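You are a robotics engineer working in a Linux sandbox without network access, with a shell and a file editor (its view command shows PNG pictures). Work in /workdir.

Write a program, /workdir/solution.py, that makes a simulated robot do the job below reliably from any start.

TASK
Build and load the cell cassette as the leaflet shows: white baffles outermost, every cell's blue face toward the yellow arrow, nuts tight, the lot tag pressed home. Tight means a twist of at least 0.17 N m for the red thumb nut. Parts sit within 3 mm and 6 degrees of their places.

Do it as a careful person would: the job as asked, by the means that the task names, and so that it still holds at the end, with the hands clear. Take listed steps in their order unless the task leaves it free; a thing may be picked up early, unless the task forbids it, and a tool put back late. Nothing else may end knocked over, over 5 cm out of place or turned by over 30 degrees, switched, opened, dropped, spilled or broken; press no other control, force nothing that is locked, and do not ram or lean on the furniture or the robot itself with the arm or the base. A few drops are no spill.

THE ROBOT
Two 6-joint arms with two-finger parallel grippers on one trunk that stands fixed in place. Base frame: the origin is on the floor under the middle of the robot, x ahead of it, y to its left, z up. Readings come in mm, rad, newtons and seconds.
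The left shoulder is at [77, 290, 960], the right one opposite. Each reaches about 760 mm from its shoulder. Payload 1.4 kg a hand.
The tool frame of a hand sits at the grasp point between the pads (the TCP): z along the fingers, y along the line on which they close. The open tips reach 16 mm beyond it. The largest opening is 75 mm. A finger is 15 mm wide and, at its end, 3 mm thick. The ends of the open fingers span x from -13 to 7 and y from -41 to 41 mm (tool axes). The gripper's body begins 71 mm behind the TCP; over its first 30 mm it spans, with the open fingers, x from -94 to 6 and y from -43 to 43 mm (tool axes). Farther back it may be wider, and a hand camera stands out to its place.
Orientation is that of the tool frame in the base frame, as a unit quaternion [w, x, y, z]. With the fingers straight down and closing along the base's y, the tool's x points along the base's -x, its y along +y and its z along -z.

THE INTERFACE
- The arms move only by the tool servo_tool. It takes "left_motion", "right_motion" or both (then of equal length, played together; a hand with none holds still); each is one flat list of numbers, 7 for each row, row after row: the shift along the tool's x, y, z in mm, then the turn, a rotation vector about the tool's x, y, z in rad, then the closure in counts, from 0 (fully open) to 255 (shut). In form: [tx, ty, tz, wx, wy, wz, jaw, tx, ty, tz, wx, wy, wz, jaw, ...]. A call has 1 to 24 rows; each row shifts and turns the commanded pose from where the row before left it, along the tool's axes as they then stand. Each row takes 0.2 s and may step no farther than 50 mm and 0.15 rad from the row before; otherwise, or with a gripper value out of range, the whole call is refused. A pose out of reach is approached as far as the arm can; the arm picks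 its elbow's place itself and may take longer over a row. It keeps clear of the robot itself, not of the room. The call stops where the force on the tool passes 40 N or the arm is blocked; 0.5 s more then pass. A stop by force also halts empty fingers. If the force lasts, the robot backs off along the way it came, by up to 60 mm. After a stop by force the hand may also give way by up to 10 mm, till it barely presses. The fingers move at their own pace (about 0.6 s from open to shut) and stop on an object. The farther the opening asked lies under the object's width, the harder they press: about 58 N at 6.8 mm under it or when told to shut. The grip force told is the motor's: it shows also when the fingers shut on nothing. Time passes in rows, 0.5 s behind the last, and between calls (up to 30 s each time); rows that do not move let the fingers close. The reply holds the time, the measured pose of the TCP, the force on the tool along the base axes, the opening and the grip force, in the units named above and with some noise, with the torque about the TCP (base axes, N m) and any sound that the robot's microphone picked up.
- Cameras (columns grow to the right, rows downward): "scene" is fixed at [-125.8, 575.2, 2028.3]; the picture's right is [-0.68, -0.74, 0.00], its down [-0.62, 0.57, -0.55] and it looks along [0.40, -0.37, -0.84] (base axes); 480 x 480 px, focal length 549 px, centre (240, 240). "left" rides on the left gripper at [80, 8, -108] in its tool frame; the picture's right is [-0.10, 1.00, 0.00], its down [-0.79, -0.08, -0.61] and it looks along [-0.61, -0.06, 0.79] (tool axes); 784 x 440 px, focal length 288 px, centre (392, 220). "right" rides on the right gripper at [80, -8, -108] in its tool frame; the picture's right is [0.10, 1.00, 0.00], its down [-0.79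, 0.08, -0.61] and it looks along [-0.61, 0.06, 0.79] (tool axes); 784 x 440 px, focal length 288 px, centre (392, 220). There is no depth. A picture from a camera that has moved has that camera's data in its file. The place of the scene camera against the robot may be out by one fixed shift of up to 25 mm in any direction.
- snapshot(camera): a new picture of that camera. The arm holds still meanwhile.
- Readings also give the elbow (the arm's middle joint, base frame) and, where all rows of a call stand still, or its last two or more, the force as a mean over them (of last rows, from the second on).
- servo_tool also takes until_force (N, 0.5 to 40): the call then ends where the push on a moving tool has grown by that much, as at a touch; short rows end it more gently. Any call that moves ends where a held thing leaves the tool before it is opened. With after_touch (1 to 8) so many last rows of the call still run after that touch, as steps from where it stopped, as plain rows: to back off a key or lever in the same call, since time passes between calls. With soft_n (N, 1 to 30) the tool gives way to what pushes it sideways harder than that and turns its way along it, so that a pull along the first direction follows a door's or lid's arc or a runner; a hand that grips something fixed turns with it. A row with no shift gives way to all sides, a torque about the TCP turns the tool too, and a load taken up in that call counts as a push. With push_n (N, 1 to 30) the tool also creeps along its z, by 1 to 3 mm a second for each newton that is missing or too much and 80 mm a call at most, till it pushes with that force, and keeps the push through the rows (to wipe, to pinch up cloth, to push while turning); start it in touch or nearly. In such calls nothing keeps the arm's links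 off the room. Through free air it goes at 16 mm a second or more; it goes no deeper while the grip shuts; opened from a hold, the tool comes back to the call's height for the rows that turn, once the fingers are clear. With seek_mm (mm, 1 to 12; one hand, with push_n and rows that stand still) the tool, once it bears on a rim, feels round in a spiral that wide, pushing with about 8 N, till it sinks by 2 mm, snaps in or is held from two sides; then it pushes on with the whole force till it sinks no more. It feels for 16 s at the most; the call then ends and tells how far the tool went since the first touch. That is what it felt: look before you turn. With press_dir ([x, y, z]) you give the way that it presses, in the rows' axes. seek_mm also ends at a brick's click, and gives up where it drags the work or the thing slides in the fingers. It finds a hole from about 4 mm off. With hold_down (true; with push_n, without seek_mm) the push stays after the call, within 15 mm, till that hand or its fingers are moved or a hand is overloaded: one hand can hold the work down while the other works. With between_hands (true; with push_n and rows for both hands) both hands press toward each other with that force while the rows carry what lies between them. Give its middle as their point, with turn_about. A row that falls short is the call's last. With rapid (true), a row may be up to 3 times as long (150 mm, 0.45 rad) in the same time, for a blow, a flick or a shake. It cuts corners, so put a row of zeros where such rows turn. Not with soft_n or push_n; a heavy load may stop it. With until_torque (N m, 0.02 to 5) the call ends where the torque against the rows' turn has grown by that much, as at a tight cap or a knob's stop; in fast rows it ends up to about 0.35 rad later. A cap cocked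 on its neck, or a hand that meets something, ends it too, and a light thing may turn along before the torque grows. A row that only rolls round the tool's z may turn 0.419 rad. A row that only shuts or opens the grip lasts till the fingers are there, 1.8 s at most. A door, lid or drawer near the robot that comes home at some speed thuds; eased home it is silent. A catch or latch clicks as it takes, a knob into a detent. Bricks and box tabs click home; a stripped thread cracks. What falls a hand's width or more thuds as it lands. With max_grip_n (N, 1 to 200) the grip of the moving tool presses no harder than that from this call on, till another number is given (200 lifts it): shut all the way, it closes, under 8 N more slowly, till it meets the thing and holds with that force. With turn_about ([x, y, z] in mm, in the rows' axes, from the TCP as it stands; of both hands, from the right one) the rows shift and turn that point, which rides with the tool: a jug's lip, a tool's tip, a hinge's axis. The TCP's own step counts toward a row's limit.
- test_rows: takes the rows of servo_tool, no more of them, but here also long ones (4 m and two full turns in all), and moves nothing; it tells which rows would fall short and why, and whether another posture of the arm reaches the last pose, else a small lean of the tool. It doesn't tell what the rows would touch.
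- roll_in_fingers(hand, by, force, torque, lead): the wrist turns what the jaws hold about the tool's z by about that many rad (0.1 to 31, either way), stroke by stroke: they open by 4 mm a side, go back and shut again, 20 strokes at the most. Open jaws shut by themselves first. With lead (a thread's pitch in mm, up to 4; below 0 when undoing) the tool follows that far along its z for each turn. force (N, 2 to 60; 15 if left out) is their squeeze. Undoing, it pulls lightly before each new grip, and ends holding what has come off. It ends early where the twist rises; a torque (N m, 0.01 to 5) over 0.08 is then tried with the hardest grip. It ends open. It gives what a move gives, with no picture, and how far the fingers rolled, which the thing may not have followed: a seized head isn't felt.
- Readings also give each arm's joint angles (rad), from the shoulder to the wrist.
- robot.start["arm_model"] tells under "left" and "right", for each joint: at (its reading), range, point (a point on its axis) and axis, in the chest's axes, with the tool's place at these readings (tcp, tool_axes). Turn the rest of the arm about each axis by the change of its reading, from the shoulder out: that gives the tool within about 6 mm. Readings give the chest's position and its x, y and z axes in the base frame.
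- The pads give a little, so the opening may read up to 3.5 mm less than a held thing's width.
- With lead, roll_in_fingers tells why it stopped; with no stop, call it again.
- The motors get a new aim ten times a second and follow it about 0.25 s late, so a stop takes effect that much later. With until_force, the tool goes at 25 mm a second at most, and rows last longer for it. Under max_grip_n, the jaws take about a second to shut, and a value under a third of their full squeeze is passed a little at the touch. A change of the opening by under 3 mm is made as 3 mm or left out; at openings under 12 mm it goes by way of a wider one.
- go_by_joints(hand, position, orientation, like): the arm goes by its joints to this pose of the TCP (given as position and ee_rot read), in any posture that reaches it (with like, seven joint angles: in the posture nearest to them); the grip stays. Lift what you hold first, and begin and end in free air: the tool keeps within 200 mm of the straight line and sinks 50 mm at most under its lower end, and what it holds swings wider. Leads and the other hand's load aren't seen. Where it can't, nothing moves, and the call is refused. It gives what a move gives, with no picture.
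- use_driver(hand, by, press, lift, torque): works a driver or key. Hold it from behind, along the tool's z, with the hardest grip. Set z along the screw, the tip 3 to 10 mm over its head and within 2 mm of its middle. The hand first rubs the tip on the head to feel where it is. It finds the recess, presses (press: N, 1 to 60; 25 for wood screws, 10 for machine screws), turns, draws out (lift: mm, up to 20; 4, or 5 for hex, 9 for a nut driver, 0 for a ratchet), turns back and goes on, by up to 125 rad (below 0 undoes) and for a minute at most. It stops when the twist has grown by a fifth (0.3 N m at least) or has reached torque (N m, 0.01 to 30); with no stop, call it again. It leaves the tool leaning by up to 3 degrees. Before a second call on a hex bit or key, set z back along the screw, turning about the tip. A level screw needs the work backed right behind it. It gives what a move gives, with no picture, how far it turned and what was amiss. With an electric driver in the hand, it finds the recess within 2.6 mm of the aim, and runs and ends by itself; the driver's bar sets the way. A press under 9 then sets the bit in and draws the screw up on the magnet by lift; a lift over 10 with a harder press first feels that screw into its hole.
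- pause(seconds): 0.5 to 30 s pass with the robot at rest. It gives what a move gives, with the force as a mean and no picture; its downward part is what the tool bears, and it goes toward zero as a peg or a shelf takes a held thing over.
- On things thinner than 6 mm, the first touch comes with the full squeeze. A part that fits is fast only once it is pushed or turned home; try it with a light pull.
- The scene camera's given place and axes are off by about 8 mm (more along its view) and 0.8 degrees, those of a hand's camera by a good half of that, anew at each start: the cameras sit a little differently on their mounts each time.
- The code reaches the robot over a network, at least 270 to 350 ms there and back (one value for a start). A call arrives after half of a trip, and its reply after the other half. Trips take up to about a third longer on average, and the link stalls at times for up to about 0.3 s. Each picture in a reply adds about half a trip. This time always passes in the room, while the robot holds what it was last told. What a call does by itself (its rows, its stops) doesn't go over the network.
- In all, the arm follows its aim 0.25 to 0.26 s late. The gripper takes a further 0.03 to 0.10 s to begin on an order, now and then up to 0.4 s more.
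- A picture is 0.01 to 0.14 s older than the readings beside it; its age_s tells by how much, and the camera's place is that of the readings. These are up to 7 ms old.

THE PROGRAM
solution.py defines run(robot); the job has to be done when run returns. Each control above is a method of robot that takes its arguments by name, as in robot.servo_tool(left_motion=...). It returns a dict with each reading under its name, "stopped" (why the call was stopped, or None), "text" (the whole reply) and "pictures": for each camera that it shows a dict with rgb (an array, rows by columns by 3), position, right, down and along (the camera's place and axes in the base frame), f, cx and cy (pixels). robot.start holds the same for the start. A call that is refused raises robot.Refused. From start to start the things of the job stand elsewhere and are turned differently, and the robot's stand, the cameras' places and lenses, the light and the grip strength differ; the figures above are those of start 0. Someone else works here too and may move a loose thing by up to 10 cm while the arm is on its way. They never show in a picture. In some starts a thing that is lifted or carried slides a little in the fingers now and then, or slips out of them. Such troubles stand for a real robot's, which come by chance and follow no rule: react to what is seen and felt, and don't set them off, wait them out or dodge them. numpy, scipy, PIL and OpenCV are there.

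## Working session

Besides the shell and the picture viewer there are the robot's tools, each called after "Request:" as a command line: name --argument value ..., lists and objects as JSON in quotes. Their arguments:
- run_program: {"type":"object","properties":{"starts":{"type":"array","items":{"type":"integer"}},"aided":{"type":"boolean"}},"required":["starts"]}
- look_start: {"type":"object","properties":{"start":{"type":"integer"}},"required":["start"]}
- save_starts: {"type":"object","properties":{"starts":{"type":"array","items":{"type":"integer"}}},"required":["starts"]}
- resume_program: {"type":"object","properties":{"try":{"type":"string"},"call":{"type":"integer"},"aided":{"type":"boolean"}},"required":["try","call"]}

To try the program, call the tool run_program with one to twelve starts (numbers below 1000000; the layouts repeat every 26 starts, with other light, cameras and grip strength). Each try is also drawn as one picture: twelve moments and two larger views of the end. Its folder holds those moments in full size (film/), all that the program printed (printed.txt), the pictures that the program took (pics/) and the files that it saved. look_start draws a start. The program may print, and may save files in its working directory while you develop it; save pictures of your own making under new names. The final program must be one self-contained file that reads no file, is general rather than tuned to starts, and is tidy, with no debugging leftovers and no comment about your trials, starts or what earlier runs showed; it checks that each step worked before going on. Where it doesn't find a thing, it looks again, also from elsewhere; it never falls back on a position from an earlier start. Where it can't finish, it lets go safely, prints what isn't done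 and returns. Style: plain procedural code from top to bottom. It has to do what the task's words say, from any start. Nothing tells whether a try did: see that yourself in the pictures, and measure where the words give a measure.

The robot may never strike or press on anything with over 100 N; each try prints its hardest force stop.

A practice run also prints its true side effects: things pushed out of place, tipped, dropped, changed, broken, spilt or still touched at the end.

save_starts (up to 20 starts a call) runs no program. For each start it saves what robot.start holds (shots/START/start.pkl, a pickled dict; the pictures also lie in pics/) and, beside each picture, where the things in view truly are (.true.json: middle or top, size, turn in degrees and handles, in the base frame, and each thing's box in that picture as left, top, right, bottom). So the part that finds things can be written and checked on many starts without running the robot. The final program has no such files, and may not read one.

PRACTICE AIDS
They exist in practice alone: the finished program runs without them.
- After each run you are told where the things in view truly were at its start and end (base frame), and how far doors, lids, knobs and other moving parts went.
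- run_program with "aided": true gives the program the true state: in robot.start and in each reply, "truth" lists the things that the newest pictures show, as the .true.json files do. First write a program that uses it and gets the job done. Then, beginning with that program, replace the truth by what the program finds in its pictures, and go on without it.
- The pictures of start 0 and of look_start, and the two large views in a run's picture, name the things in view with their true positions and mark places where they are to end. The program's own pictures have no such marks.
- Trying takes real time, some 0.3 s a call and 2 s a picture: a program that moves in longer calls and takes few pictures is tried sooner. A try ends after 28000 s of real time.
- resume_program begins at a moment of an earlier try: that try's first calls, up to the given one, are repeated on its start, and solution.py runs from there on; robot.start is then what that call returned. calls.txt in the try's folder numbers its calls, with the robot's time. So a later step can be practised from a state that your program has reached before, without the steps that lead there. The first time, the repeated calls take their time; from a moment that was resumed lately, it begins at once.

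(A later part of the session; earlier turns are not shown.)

```bash
cd /workdir && cat src/60_plan.py
```

```text
# ---------------------------------------------------------------- choosing grasps and places

TIP = np.array([(8.2, 0, 12.7), (-3, 0, 14.9), (-16.8, 0, -0.5)])
LEANS = (-30, -20, -10, 0, 10, 20, 30, 38, 45, 50)
ABOVE, STAND_OFF = shift(z=22), shift(z=-30)
SMALL = ["comb 1", "comb 2", "bar", "nut 1", "nut 2", "tag"]
STEPS = [["tag"], ["end plate 1", "end plate 2"], ["comb 1", "comb 2"], PLATES[7:], PLATES[:7], ["bar"], ["nut 1", "nut 2"]]
CASSETTE = np.array([[(-124, -84, 0), (124, 84, 77)], [(-128, -13, 0), (128, 13, 101)]], float)
mounted, home, done = {}, {}, set()


def grasp(x, y, floor, azimuth, lean):
    """The tool pose, in a thing's frame, whose pads are over (x, y) and reach down to the height floor."""
    tool = tool_at(0, 0, 0, azimuth * DEG, lean * DEG)
    return shift(*(x, y) - carry(tool, (0, 0, 8))[:2], floor - carry(tool, TIP)[:, 2].min()) @ tool


def grasps(spots, floor, azimuths, leans=LEANS):
    return [(grasp(x, y, floor, azimuth, lean), math.hypot(x, y) / 40 + (lean / 30) ** 2)
            for (x, y), azimuth, lean in itertools.product(spots, azimuths, leans)]


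def tag_grasps():
    """Grasps of the lying tag's head that leave its stem free; the steep ones let the hand stand it up."""
    found = []
    for azimuth, lean in itertools.product((0, 180), (-41, -38, -20, 0, 20, 35, 44, 47, 50)):
        tool = grasp(0, 0, 2.5, azimuth, lean)
        found.append((inverse(LYING["tag"]) @ shift(-7 - carry(tool, TIP)[:, 0].min()) @ tool, (lean / 30) ** 2))
    return found


def handling(width, lift, choices, entry=0.0, depth=0.0, tips=((0, 0, 0),), slack=(1.1, 1.1)):
    """How a kind of thing is handled.

    It is so wide in the grip and comes free after that lift. At the height entry over its seat its
    tips meet their openings, which they may miss by the slack along its x and y; it sinks freely
    to the height depth.
    """
    poses, costs = map(np.array, zip(*choices))
    return {"width": width, "jaws": width + 14, "lift": lift, "grasps": poses, "costs": costs, "entry": entry,
            "depth": depth, "tips": np.array(tips, float), "slack": np.array(slack)}


ALONG_PLATE, AT_STUDS = [(0, y) for y in range(-45, 46, 15)], [(-STUD, 0, 0), (STUD, 0, 0)]
PLATE_HANDLING = handling(3, 28, grasps(ALONG_PLATE, 49, (90, -90)), 58, 0, [(0, -64, 0), (0, 64, 0)], (2.0, 1.1))
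HANDLING = {
    "cell": PLATE_HANDLING,
    "baffle": PLATE_HANDLING,
    "end plate": handling(12, 22, grasps(ALONG_PLATE, 47, (90, -90)), 91),
    "comb": handling(18, 22, grasps([(x, 0) for x in range(-77, 78, 22)], 3, (0, 180)), 22, 0, AT_STUDS, (1.2, 1.6)),
    "bar": handling(22, 22, grasps([(x, 0) for x in range(-80, 81, 20)], 2.5, (0, 180)), 25, 0, AT_STUDS),
    "nut": handling(25, 22, grasps([(0, 0)], 3, range(0, 360, 15)), 15, 5.8),
    "tag": handling(16.6, 22, tag_grasps(), 10, 7.5, [(0, 0, -10)], (0.8, 0.8)),
}
MAKESHIFT = {"tag": [handling(24, 22, [(inverse(LYING["tag"]) @ pose, cost)
                                         for pose, cost in grasps([(-5, 0)], 2.6, (90, -90))])]}
TAG_PRESS = handling(16.6, 0, [(pose, abs(math.acos(-pose[2, 2]) - 0.2) * 8)
                               for pose, _ in grasps([(0, 0)], 5, range(0, 360, 15), (0, 11, 20, 28, 36))])


def seats(name):
    """The places on the base that are still open to a part, each with the turns that it may take there."""
    ends = {"tag": [shift(*TAG_HOLE, 16)], "bar": [shift(z=76)],
            "end plate": [shift(k * STUD, 0, 10) for k in (-1, 1)],
            "nut": [shift(k * STUD, 0, 86) for k in (-1, 1)],
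            "comb": [turn(Z, a) @ shift(0, -66.5, 54) for a in (0, math.pi)],
            "baffle": [shift(k * PITCH, 0, 10) for k in (-4, 4)],
            "cell": [shift(k * PITCH, 0, 10) for k in range(-3, 4)]}[kind(name)]
    turns = {"tag": 24, "nut": 12, "comb": 1, "cell": 1}.get(kind(name), 2)
    taken = [mounted[other][:3, 3] for other in done if kind(other) == kind(name)]
    return np.array([[pose @ turn(Z, 2 * math.pi * k / turns) for k in range(turns)] for pose in ends
                     if all(norm(pose[:3, 3] - at) > 10 for at in taken)])


def ease(hand, tools, rise=0.0):
    """The leeway of the joints at many tool poses, and this far above them."""
    return np.min([leeway(joints_for(hand, shift(z=z) @ tools)) for z in {0, rise}], 0)


def strain(spare):
    return 0.25 / (0.04 + np.clip(spare, 0, 0.4))


def room_for(hand, *ignored):
    """The obstacles that stay when the other hand has made way."""
    return obstacles(hand, family(OTHER[hand]) + list(ignored))


def has_room(hand, tool, width, room):
    """Whether the hand keeps clear of everything on its way down to this pose."""
    fingers = hand_points(hand, width, [hand + part for part in (" finger a", " finger b", " heel a", " heel b")])
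    others = hand_points(hand, width, [hand + " carriage", hand + " body", hand + " camera"])
    return all(gap(carry(pose, fingers), room) > 1.8 and gap(carry(pose, others), room) > 7
               for pose in (tool, shift(z=11) @ tool, ABOVE @ tool @ STAND_OFF))


def lift(name, how):
    """How far a thing must rise to come free."""
    return how["entry"] + 6 if parent[name] == "base" else how["lift"]


def open_grasps(name, how, built=False):
    """For each hand and each grasp of a thing where it is: the joints' leeway, or -1 if it is not open.

    With built, the hand must also keep clear of the finished cassette.
    """
    tools = world(name) @ how["grasps"]
    spare = {hand: np.full(len(tools), -1.0) for hand in HANDS}
    if parent[name] in HANDS:
        off = np.array([stride(tool, world(parent[name])) for tool in tools])
        spare[parent[name]][off <= min(off.min(), 80)] = 1
        return spare
    for hand in HANDS:
        room = room_for(hand) + [obstacle(world("base"), CASSETTE)] * built
        for k, s in enumerate(ease(hand, tools, lift(name, how))):
            if s > 0.02 and has_room(hand, tools[k], how["jaws"], room):
                spare[hand][k] = s
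    return spare


def graspable(name, built=False):
    return any((spare > 0).any() for how in [HANDLING[kind(name)]] + MAKESHIFT.get(kind(name), [])
               for spare in open_grasps(name, how, built).values())


@contextlib.contextmanager
def supposing(name, pose, gone=()):
    """For planning: lets a thing lie at this pose on the table for a while, and others be out of the way."""
    before = dict(parent), dict(local)
    parent[name], local[name] = None, pose
    local.update({other: shift(5000) for other in gone})
    try:
        yield
    finally:
        parent.update(before[0])
        local.update(before[1])


def plan(name, how, start, goals, rise, along=None):
    """The best way to take a thing, by the grasps open at the start, to one of many poses from that far above.

    Another thing may move along with it. Returns the cost, the hand, the grasp and the goal's index, or None.
    """
    options = []
    for hand in HANDS:
        usable = np.flatnonzero(start[hand] > 0.02)
        spare = np.minimum(start[hand][usable], ease(hand, goals[:, None] @ how["grasps"][usable], rise))
        cost = how["costs"][usable] + strain(spare)
        options += [(cost[i, j], hand, usable[j], i) for i, j in np.argwhere(spare > 0.02)]
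    rooms = {hand: room_for(hand, *family(along or name)) for hand in HANDS}
    for cost, hand, j, i in sorted(options)[:400]:
        if has_room(hand, goals[i] @ how["grasps"][j], how["jaws"], rooms[hand]):
            return cost, hand, how["grasps"][j], i
    return None


def plan_mounting(name, start, places):
    how = HANDLING[kind(name)]
    return plan(name, how, start, world("base") @ shift(z=how["depth"]) @ places, how["entry"] + 6 - how["depth"])


def stroke_holds(hand, nut, lean):
    """Grasps all round a nut in clockwise order, five degrees apart, centred on the way from the shoulder."""
    facing = np.arctan2(nut[..., 1, 3] - 300 * SIDE[hand], nut[..., 0, 3] - 60) - np.arctan2(nut[..., 1, 0], nut[..., 0, 0])
    return level_poses(0, 0, facing[..., None] + np.arange(100, -101, -5) * DEG, 0) @ grasp(0, 0, 3, 0, lean)


def best_stroke(nut):
    """The hand and its grasps, in clockwise order, that turn a nut at this pose the farthest."""
    best = -np.inf, None, None
    for hand, lean in itertools.product(HANDS, (0, 10, 20, 30, 38)):
        holds, room = stroke_holds(hand, nut, lean), room_for(hand, "nut 1", "nut 2")
        free = np.array([spare > 0.06 and has_room(hand, nut @ hold, HANDLING["nut"]["jaws"], room)
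                         for spare, hold in zip(ease(hand, nut @ holds, 15), holds)])
        for run in np.split(np.arange(len(free)), np.flatnonzero(~free)):
            run = run[free[run]]
            run = run[max(0, len(run) - 29) // 2:][:29]
            if len(run) > 12 and len(run) - lean / 2 > best[0]:
                best = len(run) - lean / 2, hand, holds[run]
    return best[1:]


def viewpoints(point, distance):
    """Hands and free tool poses that point at a spot from about this far, the handiest first."""
    options = []
    for hand, azimuth, lean, extra in itertools.product(HANDS, range(-60, 61, 30), (0, 15, 30, 45), (0, 50, 100)):
        tool = tool_at(*point, azimuth * DEG, lean * DEG) @ shift(z=-distance - extra)
        spare = ease(hand, tool)
        if spare > 0.03:
            options.append((lean / 30 + extra / 25 + abs(azimuth) / 200 + 0.05 / spare, hand, tool))
    for _, hand, tool in sorted(options, key=lambda option: option[0]):
        if gap(carry(tool, hand_points(hand, opening[hand], family(hand))), room_for(hand)) > 20:
            yield hand, tool


def middle(name):
    return carry(world(name), (shape[name]["low"] + shape[name]["high"]) / 2)


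def side_view(hand, name):
    """A free pose, best the present one, from which a hand's camera sees what the other hand works on from the side."""
    options = [world(hand)]
    for bearing, distance, z, aside, lean in itertools.product(
            (50, 70, 90, 110, 135), (110, 160, 220, 290), (120, 165, 210), (140, 180, 220), (10, 30, 50)):
        a = SIDE[hand] * bearing * DEG
        options.append(tool_at(*middle(name)[:2] + distance * np.array([math.cos(a), math.sin(a)]), TABLE + z,
                               a + aside * DEG, lean * DEG))
    options = np.array(options)
    eyes = options @ local[hand + " eye"]
    sight = middle(name) - eyes[:, :3, 3]
    cost = norm(sight) / (0.3 + abs(sight @ world(OTHER[hand])[:3, 1]) / norm(sight))
    cost[0] *= 0.65
    room, before, points = obstacles(hand), joints[hand], hand_points(hand, opening[hand], family(hand))
    for k in np.argsort(cost):
        q = joints_for(hand, options[k])
        if leeway(q) > 0.05 and elbow_room(hand, q) > 190 and gap(carry(options[k], points), room) > 20:
            set_joints(hand, q)
            edges = exposed(name, eyes[k, :3, 3], set(shape) - set(family(hand)))["at"]
            rays = carry(inverse(eyes[k]) @ world(name), edges[unhidden(name, edges, eyes[k, :3, 3], family(hand))])
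            set_joints(hand, before)
            if (abs(rays[:, :2]) < rays[:, 2:] * (1.15, 0.65)).all(1).sum() > max(12, 0.8 * len(edges)):
                return options[k]
    return None


def level_poses(x, y, yaw, z=TABLE):
    """Many poses that stand level."""
    x, y, yaw = np.broadcast_arrays(x, y, yaw)
    poses = np.zeros(x.shape + (4, 4)) + shift(z=z)
    poses[..., 0, 3], poses[..., 1, 3] = x, y
    poses[..., 0, 0] = poses[..., 1, 1] = np.cos(yaw)
    poses[..., 1, 0], poses[..., 0, 1] = np.sin(yaw), -np.sin(yaw)
    return poses


def apart(a, b):
    """The gap between rectangles given by their corners; below zero where they overlap."""
    a, b = np.broadcast_arrays(a, b)
    axes = np.concatenate([np.diff(a[..., :3, :], axis=-2), np.diff(b[..., :3, :], axis=-2)], -2)
    axes = np.swapaxes(axes / norm(axes)[..., None], -1, -2)
    a, b = a @ axes, b @ axes
    return np.maximum(a.min(-2) - b.max(-2), b.min(-2) - a.max(-2)).max(-1)


def lying_about(but):
    return [name for name in shape if parent[name] is None and name != but]


def on_safe_table(patches, margin=0.0):
    low, high = state["table"]
    return ((patches > low - margin) & (patches < high + margin)).all((-1, -2))


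def free_spots(name, avoid=()):
    """Poses in which a thing could lie on the table clear of all others and of these patches, with that gap."""
    low, high = state["table"]
    poses = level_poses(*rng.uniform((*low, -math.pi), (min(high[0], 600), high[1], math.pi), (30000, 3)).T)
    poses = poses @ LYING.get(kind(name), np.eye(4))
    poses = poses[on_safe_table(footprint(name, poses))]
    patches, clear = footprint(name, poses), np.full(len(poses), 50.0)
    for patch in [footprint(other, world(other)) for other in lying_about(name)] + list(avoid):
        clear = np.minimum(clear, apart(patches, patch))
    keep = np.flatnonzero(clear > 16)[:900]
    return poses[keep], clear[keep]


def plan_stopover(name, how, avoid=(), onward=True):
    """A way to a spot on the table, clear of these patches, from which a part can be taken anew to its seat.

    Without onward, it need only be graspable there. Returns the hand, the grasp and the spot, or None.
    """
    usual, places = HANDLING[kind(name)], seats(name).reshape(-1, 4, 4)
    start = open_grasps(name, how)
    spots, clear = free_spots(name, avoid)
    goals = world("base") @ shift(z=usual["depth"]) @ places[:, None] @ usual["grasps"]
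    end = {hand: ease(hand, goals, usual["entry"] + 6 - usual["depth"]).max(0) for hand in HANDS}
    cost = 20 / clear
    for leg, grip_by, missing in ((start, how, np.inf), (end, usual, np.inf if onward else 12)):
        spare = np.array([np.minimum(leg[hand], ease(hand, spots[:, None] @ grip_by["grasps"], 22)) for hand in HANDS])
        cost = cost + np.where(spare > 0.03, grip_by["costs"] + strain(spare), missing).min((0, 2))
    for k in np.argsort(cost)[:min(30, np.isfinite(cost).sum())]:
        way = plan(name, how, start, spots[[k]], 22)
        if way:
            with supposing(name, spots[k]):
                again = open_grasps(name, usual, name != "tag")
                if plan_mounting(name, again, places) if onward else max(map(max, again.values())) > 0:
                    return way[1], way[2], spots[k]
    return None


def plan_press():
    return plan("tag", TAG_PRESS, open_grasps("tag", TAG_PRESS), world("tag")[None], 0)


def choose(names):
    """The part to mount next, with its hand, grasp and seat, so that the others keep good ways too."""
    places, ways = seats(names[0]), []
    for name in names:
        start = open_grasps(name, HANDLING[kind(name)])
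        ways.append([plan_mounting(name, start, turns) for turns in places])
    cost = np.array([[way[0] if way else 1000 for way in row] for row in ways])
    i, j = min(zip(*linear_sum_assignment(cost)), key=lambda pair: cost[pair])
    return ways[i][j] and (names[i], *ways[i][j][1:3], places[j][ways[i][j][3]])
```

```bash
cd /workdir && cat src/70_skills.py
```

```text
# ---------------------------------------------------------------- taking and placing

astray = set()


def root(name):
    return lineage(name)[-1]


def look(robot, hand, *parts, again=False):
    """Takes a picture and brings all that shows in it up to date, these parts with special care.

    Things may have shifted a little, unless this is another look at the same moment. A thing that
    is not where it was is sought nearby. Returns for each thing whether it was seen.
    """
    view = state["view"] = picture(robot, hand)
    for name in () if again else lying_about(None):
        loosen_on_table(name, 0.6, 0.3)
        for part in with_contents(name)[1:]:
            loosen(part, spread((0.1, 0.1, 0), 0.05))
    seen = take_in(view)
    for name in lying_about(None):
        if name in astray or (seen[name] is False and (name in map(root, parts) or in_plain_view(view, name))):
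            seen[name] = find(view, name, np.inf if name in astray else 130)
            note("SOUGHT", name, seen[name])
        if seen[name]:
            astray.discard(name)
    seen.update({name: confirm(view, name) for name in {*held.values(), *parts} - set(seen)})
    trace(view, "look")
    return seen


def look_from_side(robot, hand, name):
    """Lets the other hand look at what this one works on, since a camera hardly sees shifts along its line of sight."""
    pose = side_view(OTHER[hand], name)
    if pose is None:
        note("NO SIDE VIEW")
        return None
    if stride(world(OTHER[hand]), pose) > 1:
        travel(robot, OTHER[hand], pose)
    before = inverse(world("base")) @ world(name)
    seen = look(robot, OTHER[hand], name, again=True)[name]
    note("side view", name, seen, norm(middle(name) - world(OTHER[hand] + " eye")[:3, 3]), offset(name, world("base") @ before) * (1, 1, 1, 57, 57, 57))
    return seen


def in_plain_view(view, name):
    eye = world(view["hand"] + " eye")[:3, 3]
    whole = len(exposed(name, eye, [name])["at"])
    return len(visible(view, name)["at"]) > 0.6 * whole and norm(eye - world(name)[:3, 3]) < 330


def examine(robot, name):
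    """Takes a close look at a thing on the table and works out afresh which way it points."""
    astray.add(name)
    inspect(robot, name)


def inspect(robot, name, distance=60, tries=3):
    """Looks at a thing from up to so many different sides. Returns whether it was seen."""
    used = []
    for hand, tool in viewpoints(middle(name), distance + shape[name]["high"][2] / 2):
        if len(used) < tries and all(stride(tool, other) > 200 for other in used):
            used.append(tool)
            travel(robot, hand, tool)
            if look(robot, hand, name)[name]:
                return True
    return False


def expect(name, pose, seen):
    """Raises LookupError unless a thing, if it shows, is about at this pose."""
    if seen is False:
        astray.add(root(name))
    if seen is False or stride(pose, world(name)) > 45:
        raise LookupError(name + " is not where it was")


def offset(name, pose):
    """The twist from a pose to where a thing is, in the pose's axes."""
    return untwist(inverse(pose) @ world(name))


def back_off(robot, hand):
    tool = world(hand)
    follow(robot, hand, straight(hand, tool, ABOVE @ tool) + straight(hand, ABOVE @ tool, ABOVE @ tool @ STAND_OFF), 14)


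def grip(robot, hand, name, hold, how):
    """Shuts the hand on a thing. Raises LookupError if it has moved or the opening comes out wrong."""
    planned = world(name)

    def aim_anew():
        expect(name, planned, look(robot, hand, name)[name])
        return world(name) @ hold

    closure[hand] = counts(how["jaws"])
    travel(robot, hand, ABOVE @ planned @ hold @ STAND_OFF)
    tool = aim_anew()
    slide(robot, hand, shift(z=8) @ ABOVE @ tool, 14)
    arrive(robot, hand, ABOVE @ tool, 2.0, 2)
    tool = aim_anew()
    for _ in range(3):
        slide(robot, hand, tool, 7)
        note("at grasp", name, offset(hand, tool) * (1, 1, 1, 57, 57, 57))
        if norm(offset(hand, tool)[:3]) < 3:
            break
        learn_droop(hand, 0.6)
    if norm(offset(hand, tool)[:3]) < 6:
        set_jaws(robot, hand, 0, max_grip_n=200)
        note("shut", opening[hand])
    if is_empty(hand) or not -2.5 < opening[hand] - how["width"] < 2:
        set_jaws(robot, hand, how["jaws"])
        back_off(robot, hand)
        raise LookupError("no grip on " + name)


def pick(robot, hand, name, hold, how):
    grip(robot, hand, name, hold, how)
    slip, rise = untwist(inverse(world(hand)) @ world(name) @ hold) * (1, 0, 1, 0, 1, 0), lift(name, how)
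    if parent[name] in CONTENTS:
        home[name] = parent[name], local[name]
    put(name, hand, twist(slip) @ inverse(hold), IN_GRIP, world(hand))
    held[hand] = name
    slide(robot, hand, shift(z=rise) @ world(hand), 7)
    check_hold(robot, hand)
    note("in hand", untwist(local[name] @ hold) * (1, 1, 1, 57, 57, 57))


def is_empty(hand):
    return opening[hand] < 1.2


def check_hold(robot, hand, *goals):
    """Looks at what a hand holds. Raises LookupError if it is lost, or if where it should go has moved."""
    if is_empty(hand):
        raise LookupError(held[hand] + " has slipped out")
    before = [world(name) for name in goals]
    seen = look(robot, hand, *goals)
    note("POOR HOLD", held[hand]) if not seen[held[hand]] else 0
    for name, pose in zip(goals, before):
        expect(name, pose, seen[name])


def release(robot, hand, holder, pose):
    """Opens the hand on a thing that should now have this pose in that holder. Returns whether it is seen."""
    name = held.pop(hand)
    bear(robot, hand)
    set_jaws(robot, hand, opening[hand] + 15)
    put(name, holder, pose, spread(1.0, 0.7) * (holder is not None))
    if holder is None:
        loosen_on_table(name, 4, 4)
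    back_off(robot, hand)
    return look(robot, hand, name)[name] or inspect(robot, name)


def set_down(robot, hand, spot):
    name = held[hand]
    travel(robot, hand, ABOVE @ spot @ inverse(local[name]))
    check_hold(robot, hand)
    arrive(robot, hand, shift(z=10) @ spot @ inverse(local[name]), 1.5, 2)
    slide(robot, hand, shift(z=-3) @ spot @ inverse(local[name]), 4)
    rest(robot, hand)
    if not release(robot, hand, None, spot):
        astray.add(name)


def misses(name, seat):
    """How far each tip of a thing is from its place in a seat on the base, in the seat's axes."""
    tips = HANDLING[kind(name)]["tips"]
    return carry(inverse(world("base") @ seat) @ world(name), tips) - tips


def height(name, seat):
    return misses(name, seat)[:, 2].max()


def over(name, seat, z):
    """The tool pose that holds a thing this high over its seat."""
    return world("base") @ shift(z=z) @ seat @ inverse(local[name])


def line_up(robot, hand, name, seat):
    """Brings the held thing just over its seat. Returns whether it is seen to be near enough."""
    how = HANDLING[kind(name)]
    for allowed in (1.1, 1.4, 2.5):
        arrive(robot, hand, over(name, seat, how["entry"] + 3.5), how["slack"].min(), 3)
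        check_hold(robot, hand)
        note("hover", name, misses(name, seat).ravel())
        if norm(misses(name, seat)[:, :2] / how["slack"]).max() < allowed:
            return True
    return False


def jiggle(robot, hand, name, seat, size):
    """Sways a thing that has caught round its seat, under a light push."""
    t, level = np.linspace(0, 2 * math.pi, 60), height(name, seat) - 3.5
    sway = np.c_[np.sin(2 * t), np.sin(3 * t), np.sin(5 * t) / 200] * size
    poses = [over(name, seat @ shift(x, y) @ turn(Z, yaw), level) for x, y, yaw in sway]
    follow(robot, hand, joints_for(hand, np.array(poses)), 5)
    note("jiggled", name, misses(name, seat).ravel())


def lower(robot, hand, name, seat):
    """Lets the held thing down into its seat step by step, jiggling it where it catches. Returns whether it is down."""
    how, sizes = HANDLING[kind(name)], [5.0, 3.5, 2.5]
    while True:
        goal = max(height(name, seat) - 11, how["depth"] - 4)
        slide(robot, hand, over(name, seat, goal), 5)
        if goal < how["depth"] or height(name, seat) > goal + 5:
            rest(robot, hand)
            check_hold(robot, hand)
            if name == "tag":
                look_from_side(robot, hand, name)
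            note("down", name, misses(name, seat).ravel(), state["reply"][hand + "_ft_force"])
            if height(name, seat) < how["depth"] + min(2.5, (how["entry"] - how["depth"]) / 2):
                return True
            if height(name, seat) > goal + 4:
                if not sizes:
                    return False
                jiggle(robot, hand, name, seat, sizes.pop())


def push_in(robot, hand, name, seat):
    """Pushes the held tag into its fit far enough for it to stand."""
    for forces in ((8, 16), (16, 22), (20, 26)):
        for force in forces + (3,):
            bear(robot, hand, (0, 0, -force))
        loosen(name, IN_GRIP, world(hand))
        loosen(hand, spread(1.5, 0.3))
        check_hold(robot, hand)
        look_from_side(robot, hand, name)
        note("pushed", forces, misses(name, seat).ravel())
        if norm(misses(name, seat)[0, :2]) > 3:
            return False
        if height(name, seat) < 5:
            return True
    return height(name, seat) < HANDLING["tag"]["depth"] + 0.8


def insert(robot, hand, name, seat):
    """Puts the held part into its seat. Returns whether it went in; if not, it is still held."""
    clear = HANDLING[kind(name)]["entry"] + 14
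    travel(robot, hand, over(name, seat, clear))
    for _ in range(4):
        loosen(name, 0.6 * IN_GRIP, world(hand))
        check_hold(robot, hand, "base")
        look_from_side(robot, hand, name)
        if line_up(robot, hand, name, seat) and lower(robot, hand, name, seat) \
                and (name != "tag" or push_in(robot, hand, name, seat)):
            return True
        slide(robot, hand, shift(z=clear - height(name, seat)) @ world(hand))
    return False


def stray_yellow():
    """How many yellow pixels round the tag's hole in the last picture the standing tag does not explain."""
    view = state["view"]
    yellow = (view["maps"][8 + COLOURS.index("yellow")] == 0) & ~taken_pixels(view, set(shape) - {"tag"})
    spots = carry(inverse(world("base")), table_points(view, np.argwhere(yellow)[:, ::-1], TABLE + 16))
    note("stray", (norm(spots[:, :2] - TAG_HOLE) < 35).sum())
    return (norm(spots[:, :2] - TAG_HOLE) < 35).sum()


def in_seat(name, seat):
    miss, upright = misses(name, seat), (inverse(seat) @ local[name])[2, 2] > math.cos(5 * DEG)
    note("IN SEAT", name, miss.ravel(), upright)
    highest = HANDLING[kind(name)]["depth"] + 2.5
    return upright and abs(miss[:, :2]).max() < 2.3 and -5 < height(name, seat) < highest \
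        and (name != "tag" or stray_yellow() < 20)


def press_home(robot):
    """Takes the standing tag from above and presses it down until it is seen to be home."""
    for force in (28, 33, 35):
        way = plan_press()
        if way is None:
            return False
        hand = way[1]
        grip(robot, hand, "tag", way[2], TAG_PRESS)
        for share in (0.4, 0.75, 1, 1, 0.4, 0):
            bear(robot, hand, (0, 0, -force * share))
            note("press", force * share, offset(hand, world("tag") @ way[2])[:3], state["reply"][hand + "_ft_force"])
        set_jaws(robot, hand, TAG_PRESS["jaws"])
        put("tag", "base", shift(z=1) @ mounted["tag"], spread((0.25, 0.25, 3), 0.5))
        back_off(robot, hand)
        seen = look(robot, hand, "tag")["tag"] or inspect(robot, "tag")
        look_from_side(robot, hand, "tag")
        note("PRESSED", seen, misses("tag", mounted["tag"]))
        if seen and height("tag", mounted["tag"]) < 0.9 and in_seat("tag", mounted["tag"]):
            return True
    return False


def wrench(robot, hand):
    """Twists the gripped nut with a set torque for as long as it yields slowly. Returns whether it has stopped."""
    turned = []
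    for _ in range(20):
        before = world(hand)
        bear(robot, hand, torque=(0, 0, -400))
        turned.append(heading(before @ inverse(world(hand))))
        note("wrench", turned[-1] * 1000, state["reply"][hand + "_moment"], state["reply"][hand + "_ft_force"])
        if len(turned) > 2 and not 0.008 < sum(turned[-2:]) < 0.05:
            break
    twisting = state["reply"][hand + "_moment"][2]
    bear(robot, hand)
    return sum(turned[-2:]) <= 0.008 and twisting > 0.24


def tighten(robot, name, hand, holds):
    """Runs a nut down in strokes with a grip so light that it slips at the end, then twists it tight."""
    seat, jaws = mounted[name], HANDLING["nut"]["jaws"]

    def tools(z):
        return world("base") @ shift(z=height(name, seat) + z) @ seat @ holds

    park(robot, OTHER[hand])
    closure[hand] = counts(jaws)
    travel(robot, hand, ABOVE @ tools(0)[0])
    look(robot, hand, name)
    slide(robot, hand, tools(0)[0], 7)
    for _ in range(1800 // len(holds)):
        loosen(name, spread((0.05, 0.05, 0.5), 0.05))
        if look(robot, hand, name)["base"] is False or stride(world(hand), tools(0)[0]) > 25:
            break
        if norm(offset(hand, tools(0)[0])[:3]) > 1.5:
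            arrive(robot, hand, tools(0)[0], 1.5, 2)
        if height(name, seat) < 0.9:
            set_jaws(robot, hand, 0, max_grip_n=45)
            tight = opening[hand] > 21 and wrench(robot, hand)
            set_jaws(robot, hand, jaws)
            if tight:
                back_off(robot, hand)
                return True
        set_jaws(robot, hand, 0, max_grip_n=9)
        follow(robot, hand, joints_for(hand, tools(-2)), 40)
        note("stroke", height(name, seat), opening[hand], offset(hand, tools(0)[-1])[:3], state["reply"][hand + "_moment"][2])
        set_jaws(robot, hand, jaws)
        follow(robot, hand, joints_for(hand, tools(0)[::-1]), 40)
        learn_droop(hand, 0.5)
    back_off(robot, hand)
    return False
```

```bash
cd /workdir && cat src/75_arrange.py src/80_job.py dev/hooks.py
```

```text
# ---------------------------------------------------------------- making room and bringing things into reach

HANDLES = {
    "base": handling(10, 22, grasps(itertools.product((-77, -33, -11, 11, 33, 77), (-40, 40)), 12, (0, 180))),
    "rack": handling(10, 22, grasps(itertools.product((-77, -33, 11, 55), (-45.5, 45.5)), 13, (0, 180))
                     + grasps(itertools.product((-103, -101.5), (-45.5, 45.5)), 11, (0,), (45, 48, 51))),
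    "end plate": handling(12, 22, grasps(ALONG_PLATE, 50, (90, -90))),
}


def stop_over(robot, name, avoid=(), onward=True):
    """Moves a small part to a better spot on the table, if there is a way. Returns whether there was."""
    for how in [HANDLING[kind(name)]] + MAKESHIFT.get(kind(name), []):
        way = plan_stopover(name, how, avoid, onward)
        if way:
            note("STOPOVER", name, way[0], way[2][:2, 3])
            pick(robot, way[0], name, way[1], how)
            set_down(robot, way[0], way[2])
            return True
    return False


def prospect(name, poses):
    """For many poses of the base or the rack: how scarce the grasps would be for all the work that is left."""
    def placed(part):
        return (poses @ inverse(world(name)) if root(part) == name else np.eye(4)[None]) @ world(part)

    total = np.zeros(len(poses))
    for step in STEPS:
        parts = [part for part in step if part not in done]
        if parts:
            how, places = HANDLING[kind(parts[0])], seats(parts[0])
            places = places[:, :1] if kind(parts[0]) == "nut" else places
            goals = placed("base")[:, None, None, None] @ places[:, :, None] @ how["grasps"]
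            weights, share = np.exp(-how["costs"] / 2) / np.exp(-how["costs"] / 2).sum(), 0.002
            for hand in HANDS:
                ends = (ease(hand, goals, how["entry"] + 6) > 0.05).any(2)
                starts = [ease(hand, placed(part)[:, None] @ how["grasps"], how["lift"]) > 0.05 for part in parts]
                starts = np.stack(np.broadcast_arrays(*starts), 1) | (parts[0] in SMALL)
                share = share + (starts * weights) @ np.swapaxes(ends, 1, 2)
            total = total - np.log(share).mean((1, 2)) - np.log(share.max(2).min(1))
    return total


def courses(name, count, centre, scatter):
    """Random straight ways of a thing to places round the pose centre that only small parts obstruct.

    Returns the poses along each way and, for each small part, which ways it obstructs.
    """
    now = np.r_[world(name)[:2, 3], heading(world(name))]
    steps = np.r_[centre[:2, 3] - now[:2], wrap(heading(centre) - now[2])] \
        + rng.normal(size=(20 * count, 3)) * scatter * rng.uniform(0.2, 1, (20 * count, 1))
    ways = level_poses(*np.moveaxis(now + steps[:, None] * np.linspace(0, 1, 7)[:, None], -1, 0))
    patches, blocked = footprint(name, ways), {}
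    free = on_safe_table(patches[:, -1], 10)
    for other in lying_about(name):
        gaps = apart(patches, footprint(other, world(other)))
        hit = gaps.min(1) < min(12, gaps[0, 0] - 0.5)
        if other in SMALL:
            blocked[other] = hit | (gaps[:, -1] < min(26, gaps[0, 0] - 0.5))
        else:
            free &= ~hit
    keep = np.flatnonzero(free)[:count]
    return ways[keep], {other: hit[keep] for other, hit in blocked.items()}


def handled_courses(name, ways, blocked, costs):
    """The ways, cheapest first, for which a hand has a handle: cost, way, parts to set aside, handle, hand, grasp."""
    handles = [name] + [part for part in mounted if kind(part) == "end plate" and name == "base"]
    starts = {part: open_grasps(part, HANDLES[kind(part)]) for part in handles}
    costs = costs + sum(blocked.values())
    for k in np.argsort(costs)[:60]:
        blockers = [other for other in blocked if blocked[other][k]]
        options = [(*way[:3], part) for part in handles for way in [plan(
            part, HANDLES[kind(part)], starts[part], ways[k, -1:] @ inverse(world(name)) @ world(part), 22, name)] if way]
        if options and all(graspable(other) for other in blockers):
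            _, hand, hold, part = min(options, key=lambda option: option[0])
            yield costs[k], ways[k], blockers, part, hand, hold


def workable(todo):
    """Whether one of these parts can be mounted or fastened as things stand, if need be by way of a stopover."""
    if todo[0] in mounted:
        return bool(plan_press() if todo[0] == "tag" else best_stroke(world(todo[0]))[0])
    return bool(choose(todo)) or any(name in SMALL and plan_stopover(name, HANDLING[kind(name)]) for name in todo)


def plan_drag(todo):
    """The shift of the base or the rack that helps the work most, if possible one that frees these parts."""
    best = -0.3, None
    for name in ["base"] + ["rack"] * (parent[todo[0]] == "rack"):
        pose = world(name)
        ways, blocked = courses(name, 250, shift(-30) @ pose, (60, 70, 0.9 if name == "base" else 0.35))
        if len(ways):
            far = np.array([stride(pose, goal) for goal in ways[:, -1]])
            costs = prospect(name, ways[:, -1]) - prospect(name, pose[None]) + far / (150 if name == "base" else 40)
            for course in itertools.islice(handled_courses(name, ways, blocked, costs), 8):
                with supposing(name, course[1][-1], course[2]):
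                    frees = workable(todo)
                note("course", name, course[0], course[1][-1, :2, 3], heading(course[1][-1]) / DEG, course[2:5], frees)
                if course[0] - 6 * frees < best[0]:
                    best = course[0] - 6 * frees, course[1:]
                if frees:
                    break
    return best[1]


def drag(robot, way, blockers, handle, hand, hold):
    """Slides the base or the rack along a way, leading the soft joints by the force and torque that it takes."""
    name, how = root(handle), HANDLES[kind(handle)]
    for other in blockers:
        if not stop_over(robot, other, list(footprint(name, way, 14)), False):
            raise LookupError("no place for " + other)
    park(robot, OTHER[hand])
    grip(robot, hand, handle, hold, how)
    rider, pull, limit = inverse(world(name)) @ world(hand), np.zeros(3), np.array([15, 15, 1200])
    steps = between(world(name), way[-1], int(stride(world(name), way[-1]) / 10) + 1)
    for k, pose in enumerate(steps + steps[-1:] * 5):
        tool = pose @ rider
        follow(robot, hand, [joints_for(hand, tool) + wind_up(hand, (*pull[:2], 0), (0, 0, pull[2]))], 12)
        miss = np.r_[(tool - world(hand))[:2, 3], heading(tool @ inverse(world(hand)))]
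        note("drag", name, miss * (1, 1, 57), pull, offset(hand, tool)[2:5] * (1, 57, 57))
        if norm(miss[:2]) > 45 or (k >= len(steps) - 1 and norm(miss * (1, 1, 150)) < 4):
            break
        pull = (pull + miss * (0.18, 0.18, 4000)).clip(-limit, limit)
    bear(robot, hand)
    pose = world(hand) @ inverse(rider)
    put(name, None, on_table(*pose[:2, 3], heading(pose)))
    loosen_on_table(name, 5, 3)
    set_jaws(robot, hand, how["jaws"])
    back_off(robot, hand)
    if not (look(robot, hand, name)[name] or inspect(robot, name)):
        astray.add(name)
    note("DRAGGED", name, offset(name, way[-1]) * (1, 1, 1, 57, 57, 57), offset(name, pose) * (1, 1, 1, 57, 57, 57))


def return_rack(robot):
    """Slides the rack back to where it stood, if it had to be moved far."""
    for _ in range(3):
        miss = offset("rack", state["rack"])
        if norm(miss[:2]) < 35 and abs(miss[5]) < 20 * DEG:
            return
        ways, blocked = courses("rack", 200, state["rack"], (15, 15, 0.15))
        costs = np.array([stride(goal, state["rack"]) / 20 for goal in ways[:, -1]])
        for course in itertools.islice(handled_courses("rack", ways, blocked, costs), 1):
            drag(robot, *course[1:])


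def fetch_early(robot):
    """Moves small parts that the finished cassette would cut off to where they can be taken later."""
    for name in SMALL:
        if parent[name] is None and not graspable(name, built=True):
            stop_over(robot, name, onward=False)


def make_way(robot, todo):
    """Does one thing toward making a part of this step workable."""
    loose = [name for name in todo if parent[name] is None]
    if any(stop_over(robot, name) for name in loose):
        return
    for name, other in itertools.product(loose, SMALL):
        if parent[other] is None and other != name and not graspable(name):
            with supposing(name, world(name), [other]):
                frees = graspable(name)
            if frees and stop_over(robot, other, [footprint(name, world(name), 40)], False):
                return
    course = plan_drag(todo)
    if course is None:
        raise RuntimeError("no way to mount " + todo[0])
    drag(robot, *course)


# ---------------------------------------------------------------- the job

def put_away(robot, hand):
    """Puts a held part back into the slot that it came from, or down on the table."""
    name = held[hand]
    if name in home and ease(hand, world(home[name][0]) @ home[name][1] @ inverse(local[name]), 45) > 0:
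        holder, pose = home[name]
        travel(robot, hand, shift(z=45) @ world(holder) @ pose @ inverse(local[name]))
        for z in (30, 26):
            check_hold(robot, hand, holder)
            arrive(robot, hand, shift(z=z) @ world(holder) @ pose @ inverse(local[name]), 0.8, 3)
        lower(robot, hand, name, inverse(world("base")) @ world(holder) @ pose)
        release(robot, hand, holder, pose)
    else:
        way = plan_stopover(name, HANDLING[kind(name)], onward=False)
        set_down(robot, hand, way[2] if way else on_table(*world(name)[:2, 3], heading(world(name))))


def transfer(robot, name, hand, hold, seat):
    """Takes a part to its seat, and counts it as mounted once it is seen there."""
    note("TRANSFER", name, hand, seat[:3, 3], (world(name) @ hold)[:3, 2])
    if hand not in held:
        pick(robot, hand, name, hold, HANDLING[kind(name)])
    if not insert(robot, hand, name, seat):
        put_away(robot, hand)
    elif release(robot, hand, "base", shift(z=max(0, height(name, seat))) @ seat):
        if not in_seat(name, seat):
            look_from_side(robot, hand, name)
        if in_seat(name, seat):
            mounted[name] = seat
            if not HANDLING[kind(name)]["depth"]:
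                put(name, "base", seat @ shift(*misses(name, seat).mean(0)[:2]), spread((0.4, 0.4, 0.15), 0.3))


def fasten(robot, name):
    """Presses the tag home or tightens a nut. Returns whether the part is finished."""
    if name == "tag":
        return press_home(robot)
    return kind(name) != "nut" or tighten(robot, name, *best_stroke(world(name)))


def seek(robot, name):
    """Looks for a thing that has gone, first round its last place and then all over the table."""
    inspect(robot, name, 130, 2)
    for hand, lookout in itertools.product(sorted(HANDS, key=lambda h: -SIDE[h] * world(name)[1, 3]), LOOKOUTS):
        if name in astray:
            travel(robot, hand, near_lookout(hand, lookout, 1))
            look(robot, hand)


def recover(robot):
    """After a mishap: gives up what has slipped out, opens hands that carry nothing, and lifts the low ones."""
    for hand in HANDS:
        if hand in held and is_empty(hand):
            name = held.pop(hand)
            put(name, None, on_table(*world(name)[:2, 3], 0) @ LYING.get(kind(name), np.eye(4)))
            astray.add(name)
        if world(hand)[2, 3] < TABLE + (190 if hand in held else 110):
            if hand not in held and closure[hand] == counts(0):
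                set_jaws(robot, hand, opening[hand] + 14)
            rise = max([z for z in range(10, 101, 10) if ease(hand, shift(z=z) @ world(hand)) > 0], default=10)
            slide(robot, hand, shift(z=rise) @ world(hand))


def advance(robot, todo):
    """Does the next piece of work on the parts that a step of the leaflet still needs."""
    lost = astray & {"base", *map(root, todo)}
    seated = [name for name in todo if name in mounted]
    if lost:
        seek(robot, lost.pop())
    elif seated and not held:
        if kind(seated[0]) in ("tag", "nut") and not workable(seated):
            make_way(robot, seated)
        elif fasten(robot, seated[0]):
            done.add(seated[0])
    else:
        if todo == ["tag"] and not held:
            examine(robot, "tag")
        way = choose(list(held.values()) or todo)
        if way:
            transfer(robot, *way)
        elif held:
            put_away(robot, next(iter(held)))
        else:
            make_way(robot, todo)


def work(robot):
    wake(robot)
    survey(robot)
    checkpoint("survey")
    for step in STEPS:
        if step == STEPS[1]:
            fetch_early(robot)
        if step == ["bar"]:
            return_rack(robot)
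        for _ in range(3 * len(step) + 5):
            todo = [name for name in step if name not in done]
            if not todo:
                break
            try:
                advance(robot, todo)
            except LookupError as trouble:
                print("Trying again:", trouble)
                note("TROUBLE", trouble)
                recover(robot)
            checkpoint(todo[0])
        if not done.issuperset(step):
            raise RuntimeError("too many attempts")


def run(robot):
    try:
        work(robot)
    except (RuntimeError, LookupError) as trouble:
        print("Giving up:", trouble)
    for hand in HANDS:
        with contextlib.suppress(LookupError):
            if hand in held:
                put_away(robot, hand)
            park(robot, hand)
    missing = [name for step in STEPS for name in step if name not in done]
    print("Not done: " + ", ".join(missing) if missing else "The cassette is built and loaded.")


# DEV
import pickle, time, os
_t0=time.time(); _last=[0]; CAP=2400; STEPCAP=330
_log=open('log.txt','w'); _n=[0]; _calls=[0]
np.set_printoptions(precision=2,suppress=True,linewidth=200)
def note(*a):
    print(_calls[0],state.get('reply',{}).get('time_s'),*[round(float(x),2) if isinstance(x,(float,np.floating)) else x for x in a],file=_log,flush=True)
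_EXTRA=('mounted','astray','done','home')
_DICTS=('parent','local','place_in_state','arm_error','joints','seen_from','table_colour','listed_mount','listed_shift','aim','meant','taut','droop','closure','opening','held')
def _dump():
    g=globals(); d={k:dict(g[k]) for k in _DICTS}; d['shape']=list(shape); d['leaflet']=np.float32(leaflet)
    d['state']={k:(v if k!='reply' else {a:b for a,b in v.items() if a not in('pictures','arm_model')}) for k,v in state.items() if k not in('view','truth')}
    for k in _EXTRA: d[k]=g[k]
    return d
def _load(d):
    g=globals()
    if 'left body' not in shape:
        listed_mount.update(d['listed_mount'])
        for h in HANDS: add_hand(h)
    keep={n:(parent[n],local[n]) for n in shape if n not in d['parent'] and kind(n) not in MODELS}
    for k in _DICTS: g[k].clear(); g[k].update(d.get(k,{h:np.zeros(3) for h in HANDS}))
    for n in list(shape):
        if n not in d['shape'] and n not in keep: del shape[n]
    for n in d['shape']:
        if n not in shape: shape[n]=MODELS[kind(n)]
    leaflet[:]=list(d['leaflet']); state.clear(); state.update(d['state'])
    for n in keep: put(n,*keep[n])
    for k in g.get('_EXTRA',()):
        g[k].clear(); (g[k].extend if isinstance(g[k],list) else g[k].update)(d.get(k,()))
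def checkpoint(label):
    note('CHECKPOINT',label,'wall',int(time.time()-_t0),'cpu',int(time.process_time())); _last[0]=state['reply']['time_s']; pickle.dump(_dump(),open(f'cp_{_calls[0]:04d}_{label.replace(" ","")}.pkl','wb'))
_mv=make_view
def make_view(hand,pic,width):
    import gzip
    d=_dump(); d['pic']={k:v for k,v in pic.items() if k!='rgb'}; d['args']=(hand,width); d['leaflet']=d['leaflet'][:0]
    if _calls[0] not in _n:
        with gzip.open(f'st_{_calls[0]:04d}_{hand}.gz','wb',1) as f: pickle.dump(d,f)
    _n.append(_calls[0])
    v=_mv(hand,pic,width); v['rgb']=pic['rgb']; v['call']=_calls[0]; return v
_TN={'cell':'solar','baffle':'baffle','end plate':'end plate','comb':'comb','bar':'bar','nut':'nut','tag':'tag'}
def _truth():
    T=state.get('truth') or []
    if isinstance(T,dict): T=T.get('things') or sum([v if isinstance(v,list) else [] for v in T.values()],[])
    b=[t for t in T if t['name']=='cassette base']
    if b: state['tb']=b[0]
    if 'tb' not in state or 'base' not in shape: return
    b=state['tb']; B=on_table(*b['centre'][:2],b['yaw']*DEG)@shift(13)
    for n in shape:
        if kind(n) in _TN and (parent[n] in HANDS or parent[n]=='base' and n not in done):
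            me=carry(inverse(world('base')),middle(n)); c=[(carry(inverse(B),t['centre']),t) for t in T if _TN[kind(n)] in t['name']]
            if c:
                p,t=min(c,key=lambda c:norm(c[0]-me))
                if norm(p[:2])<200 and norm(p-me)<40: note('   TRUE',n,p.round(1),'err',(me-p).round(1),'tilt',t.get('tilt'))
def trace(view,label=''):
    try: _truth()
    except Exception as e: note('truth?',repr(e))
    im=cv2.resize(view['rgb'],None,fx=2,fy=2,interpolation=cv2.INTER_CUBIC); im=(255*(im/max(1,np.percentile(view['rgb'],99.5))).clip(0,1)**.7).astype(np.uint8)
    for i,n in enumerate(n for n in shape if n.split()[0] not in HANDS):
        uv=project(view,carry(inverse(world(view['hand']+' eye'))@world(n),visible(view,n)['at']))
        for u,v in uv: cv2.circle(im,(int(((u+.5)*2-.5)*16),int(((v+.5)*2-.5)*16)),14,[(255,0,0),(0,255,0),(255,0,255)][i%3],-1,cv2.LINE_AA,4)
    im=im[::-1,::-1,::-1].copy(); cv2.putText(im,f"{view['call']} {view['hand']} {label}",(8,30),0,1,(0,255,255),2)
    cv2.imwrite(f"ov_{view['call']:04d}.jpg",im,[cv2.IMWRITE_JPEG_QUALITY,85])
class _R:
    def __init__(s,r): s.r=r; s.start=r.start; s.Refused=r.Refused
    def __getattr__(s,k):
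        def f(**kw):
            o=getattr(s.r,k)(**kw); _calls[0]+=1
            if o.get('time_s',0)>min(CAP,_last[0]+STEPCAP): raise SystemError('dev cap')
            if o.get('truth'): state['truth']=o['truth']
            extra=[l for l in o['text'].split('\n') if 'reach' in l or l and not l.startswith(('left','right','chest','time_s','truth','stops so far'))]
            if extra and k!='snapshot': note('TEXT',k,' | '.join(extra)[:400])
            return o
        return f
```

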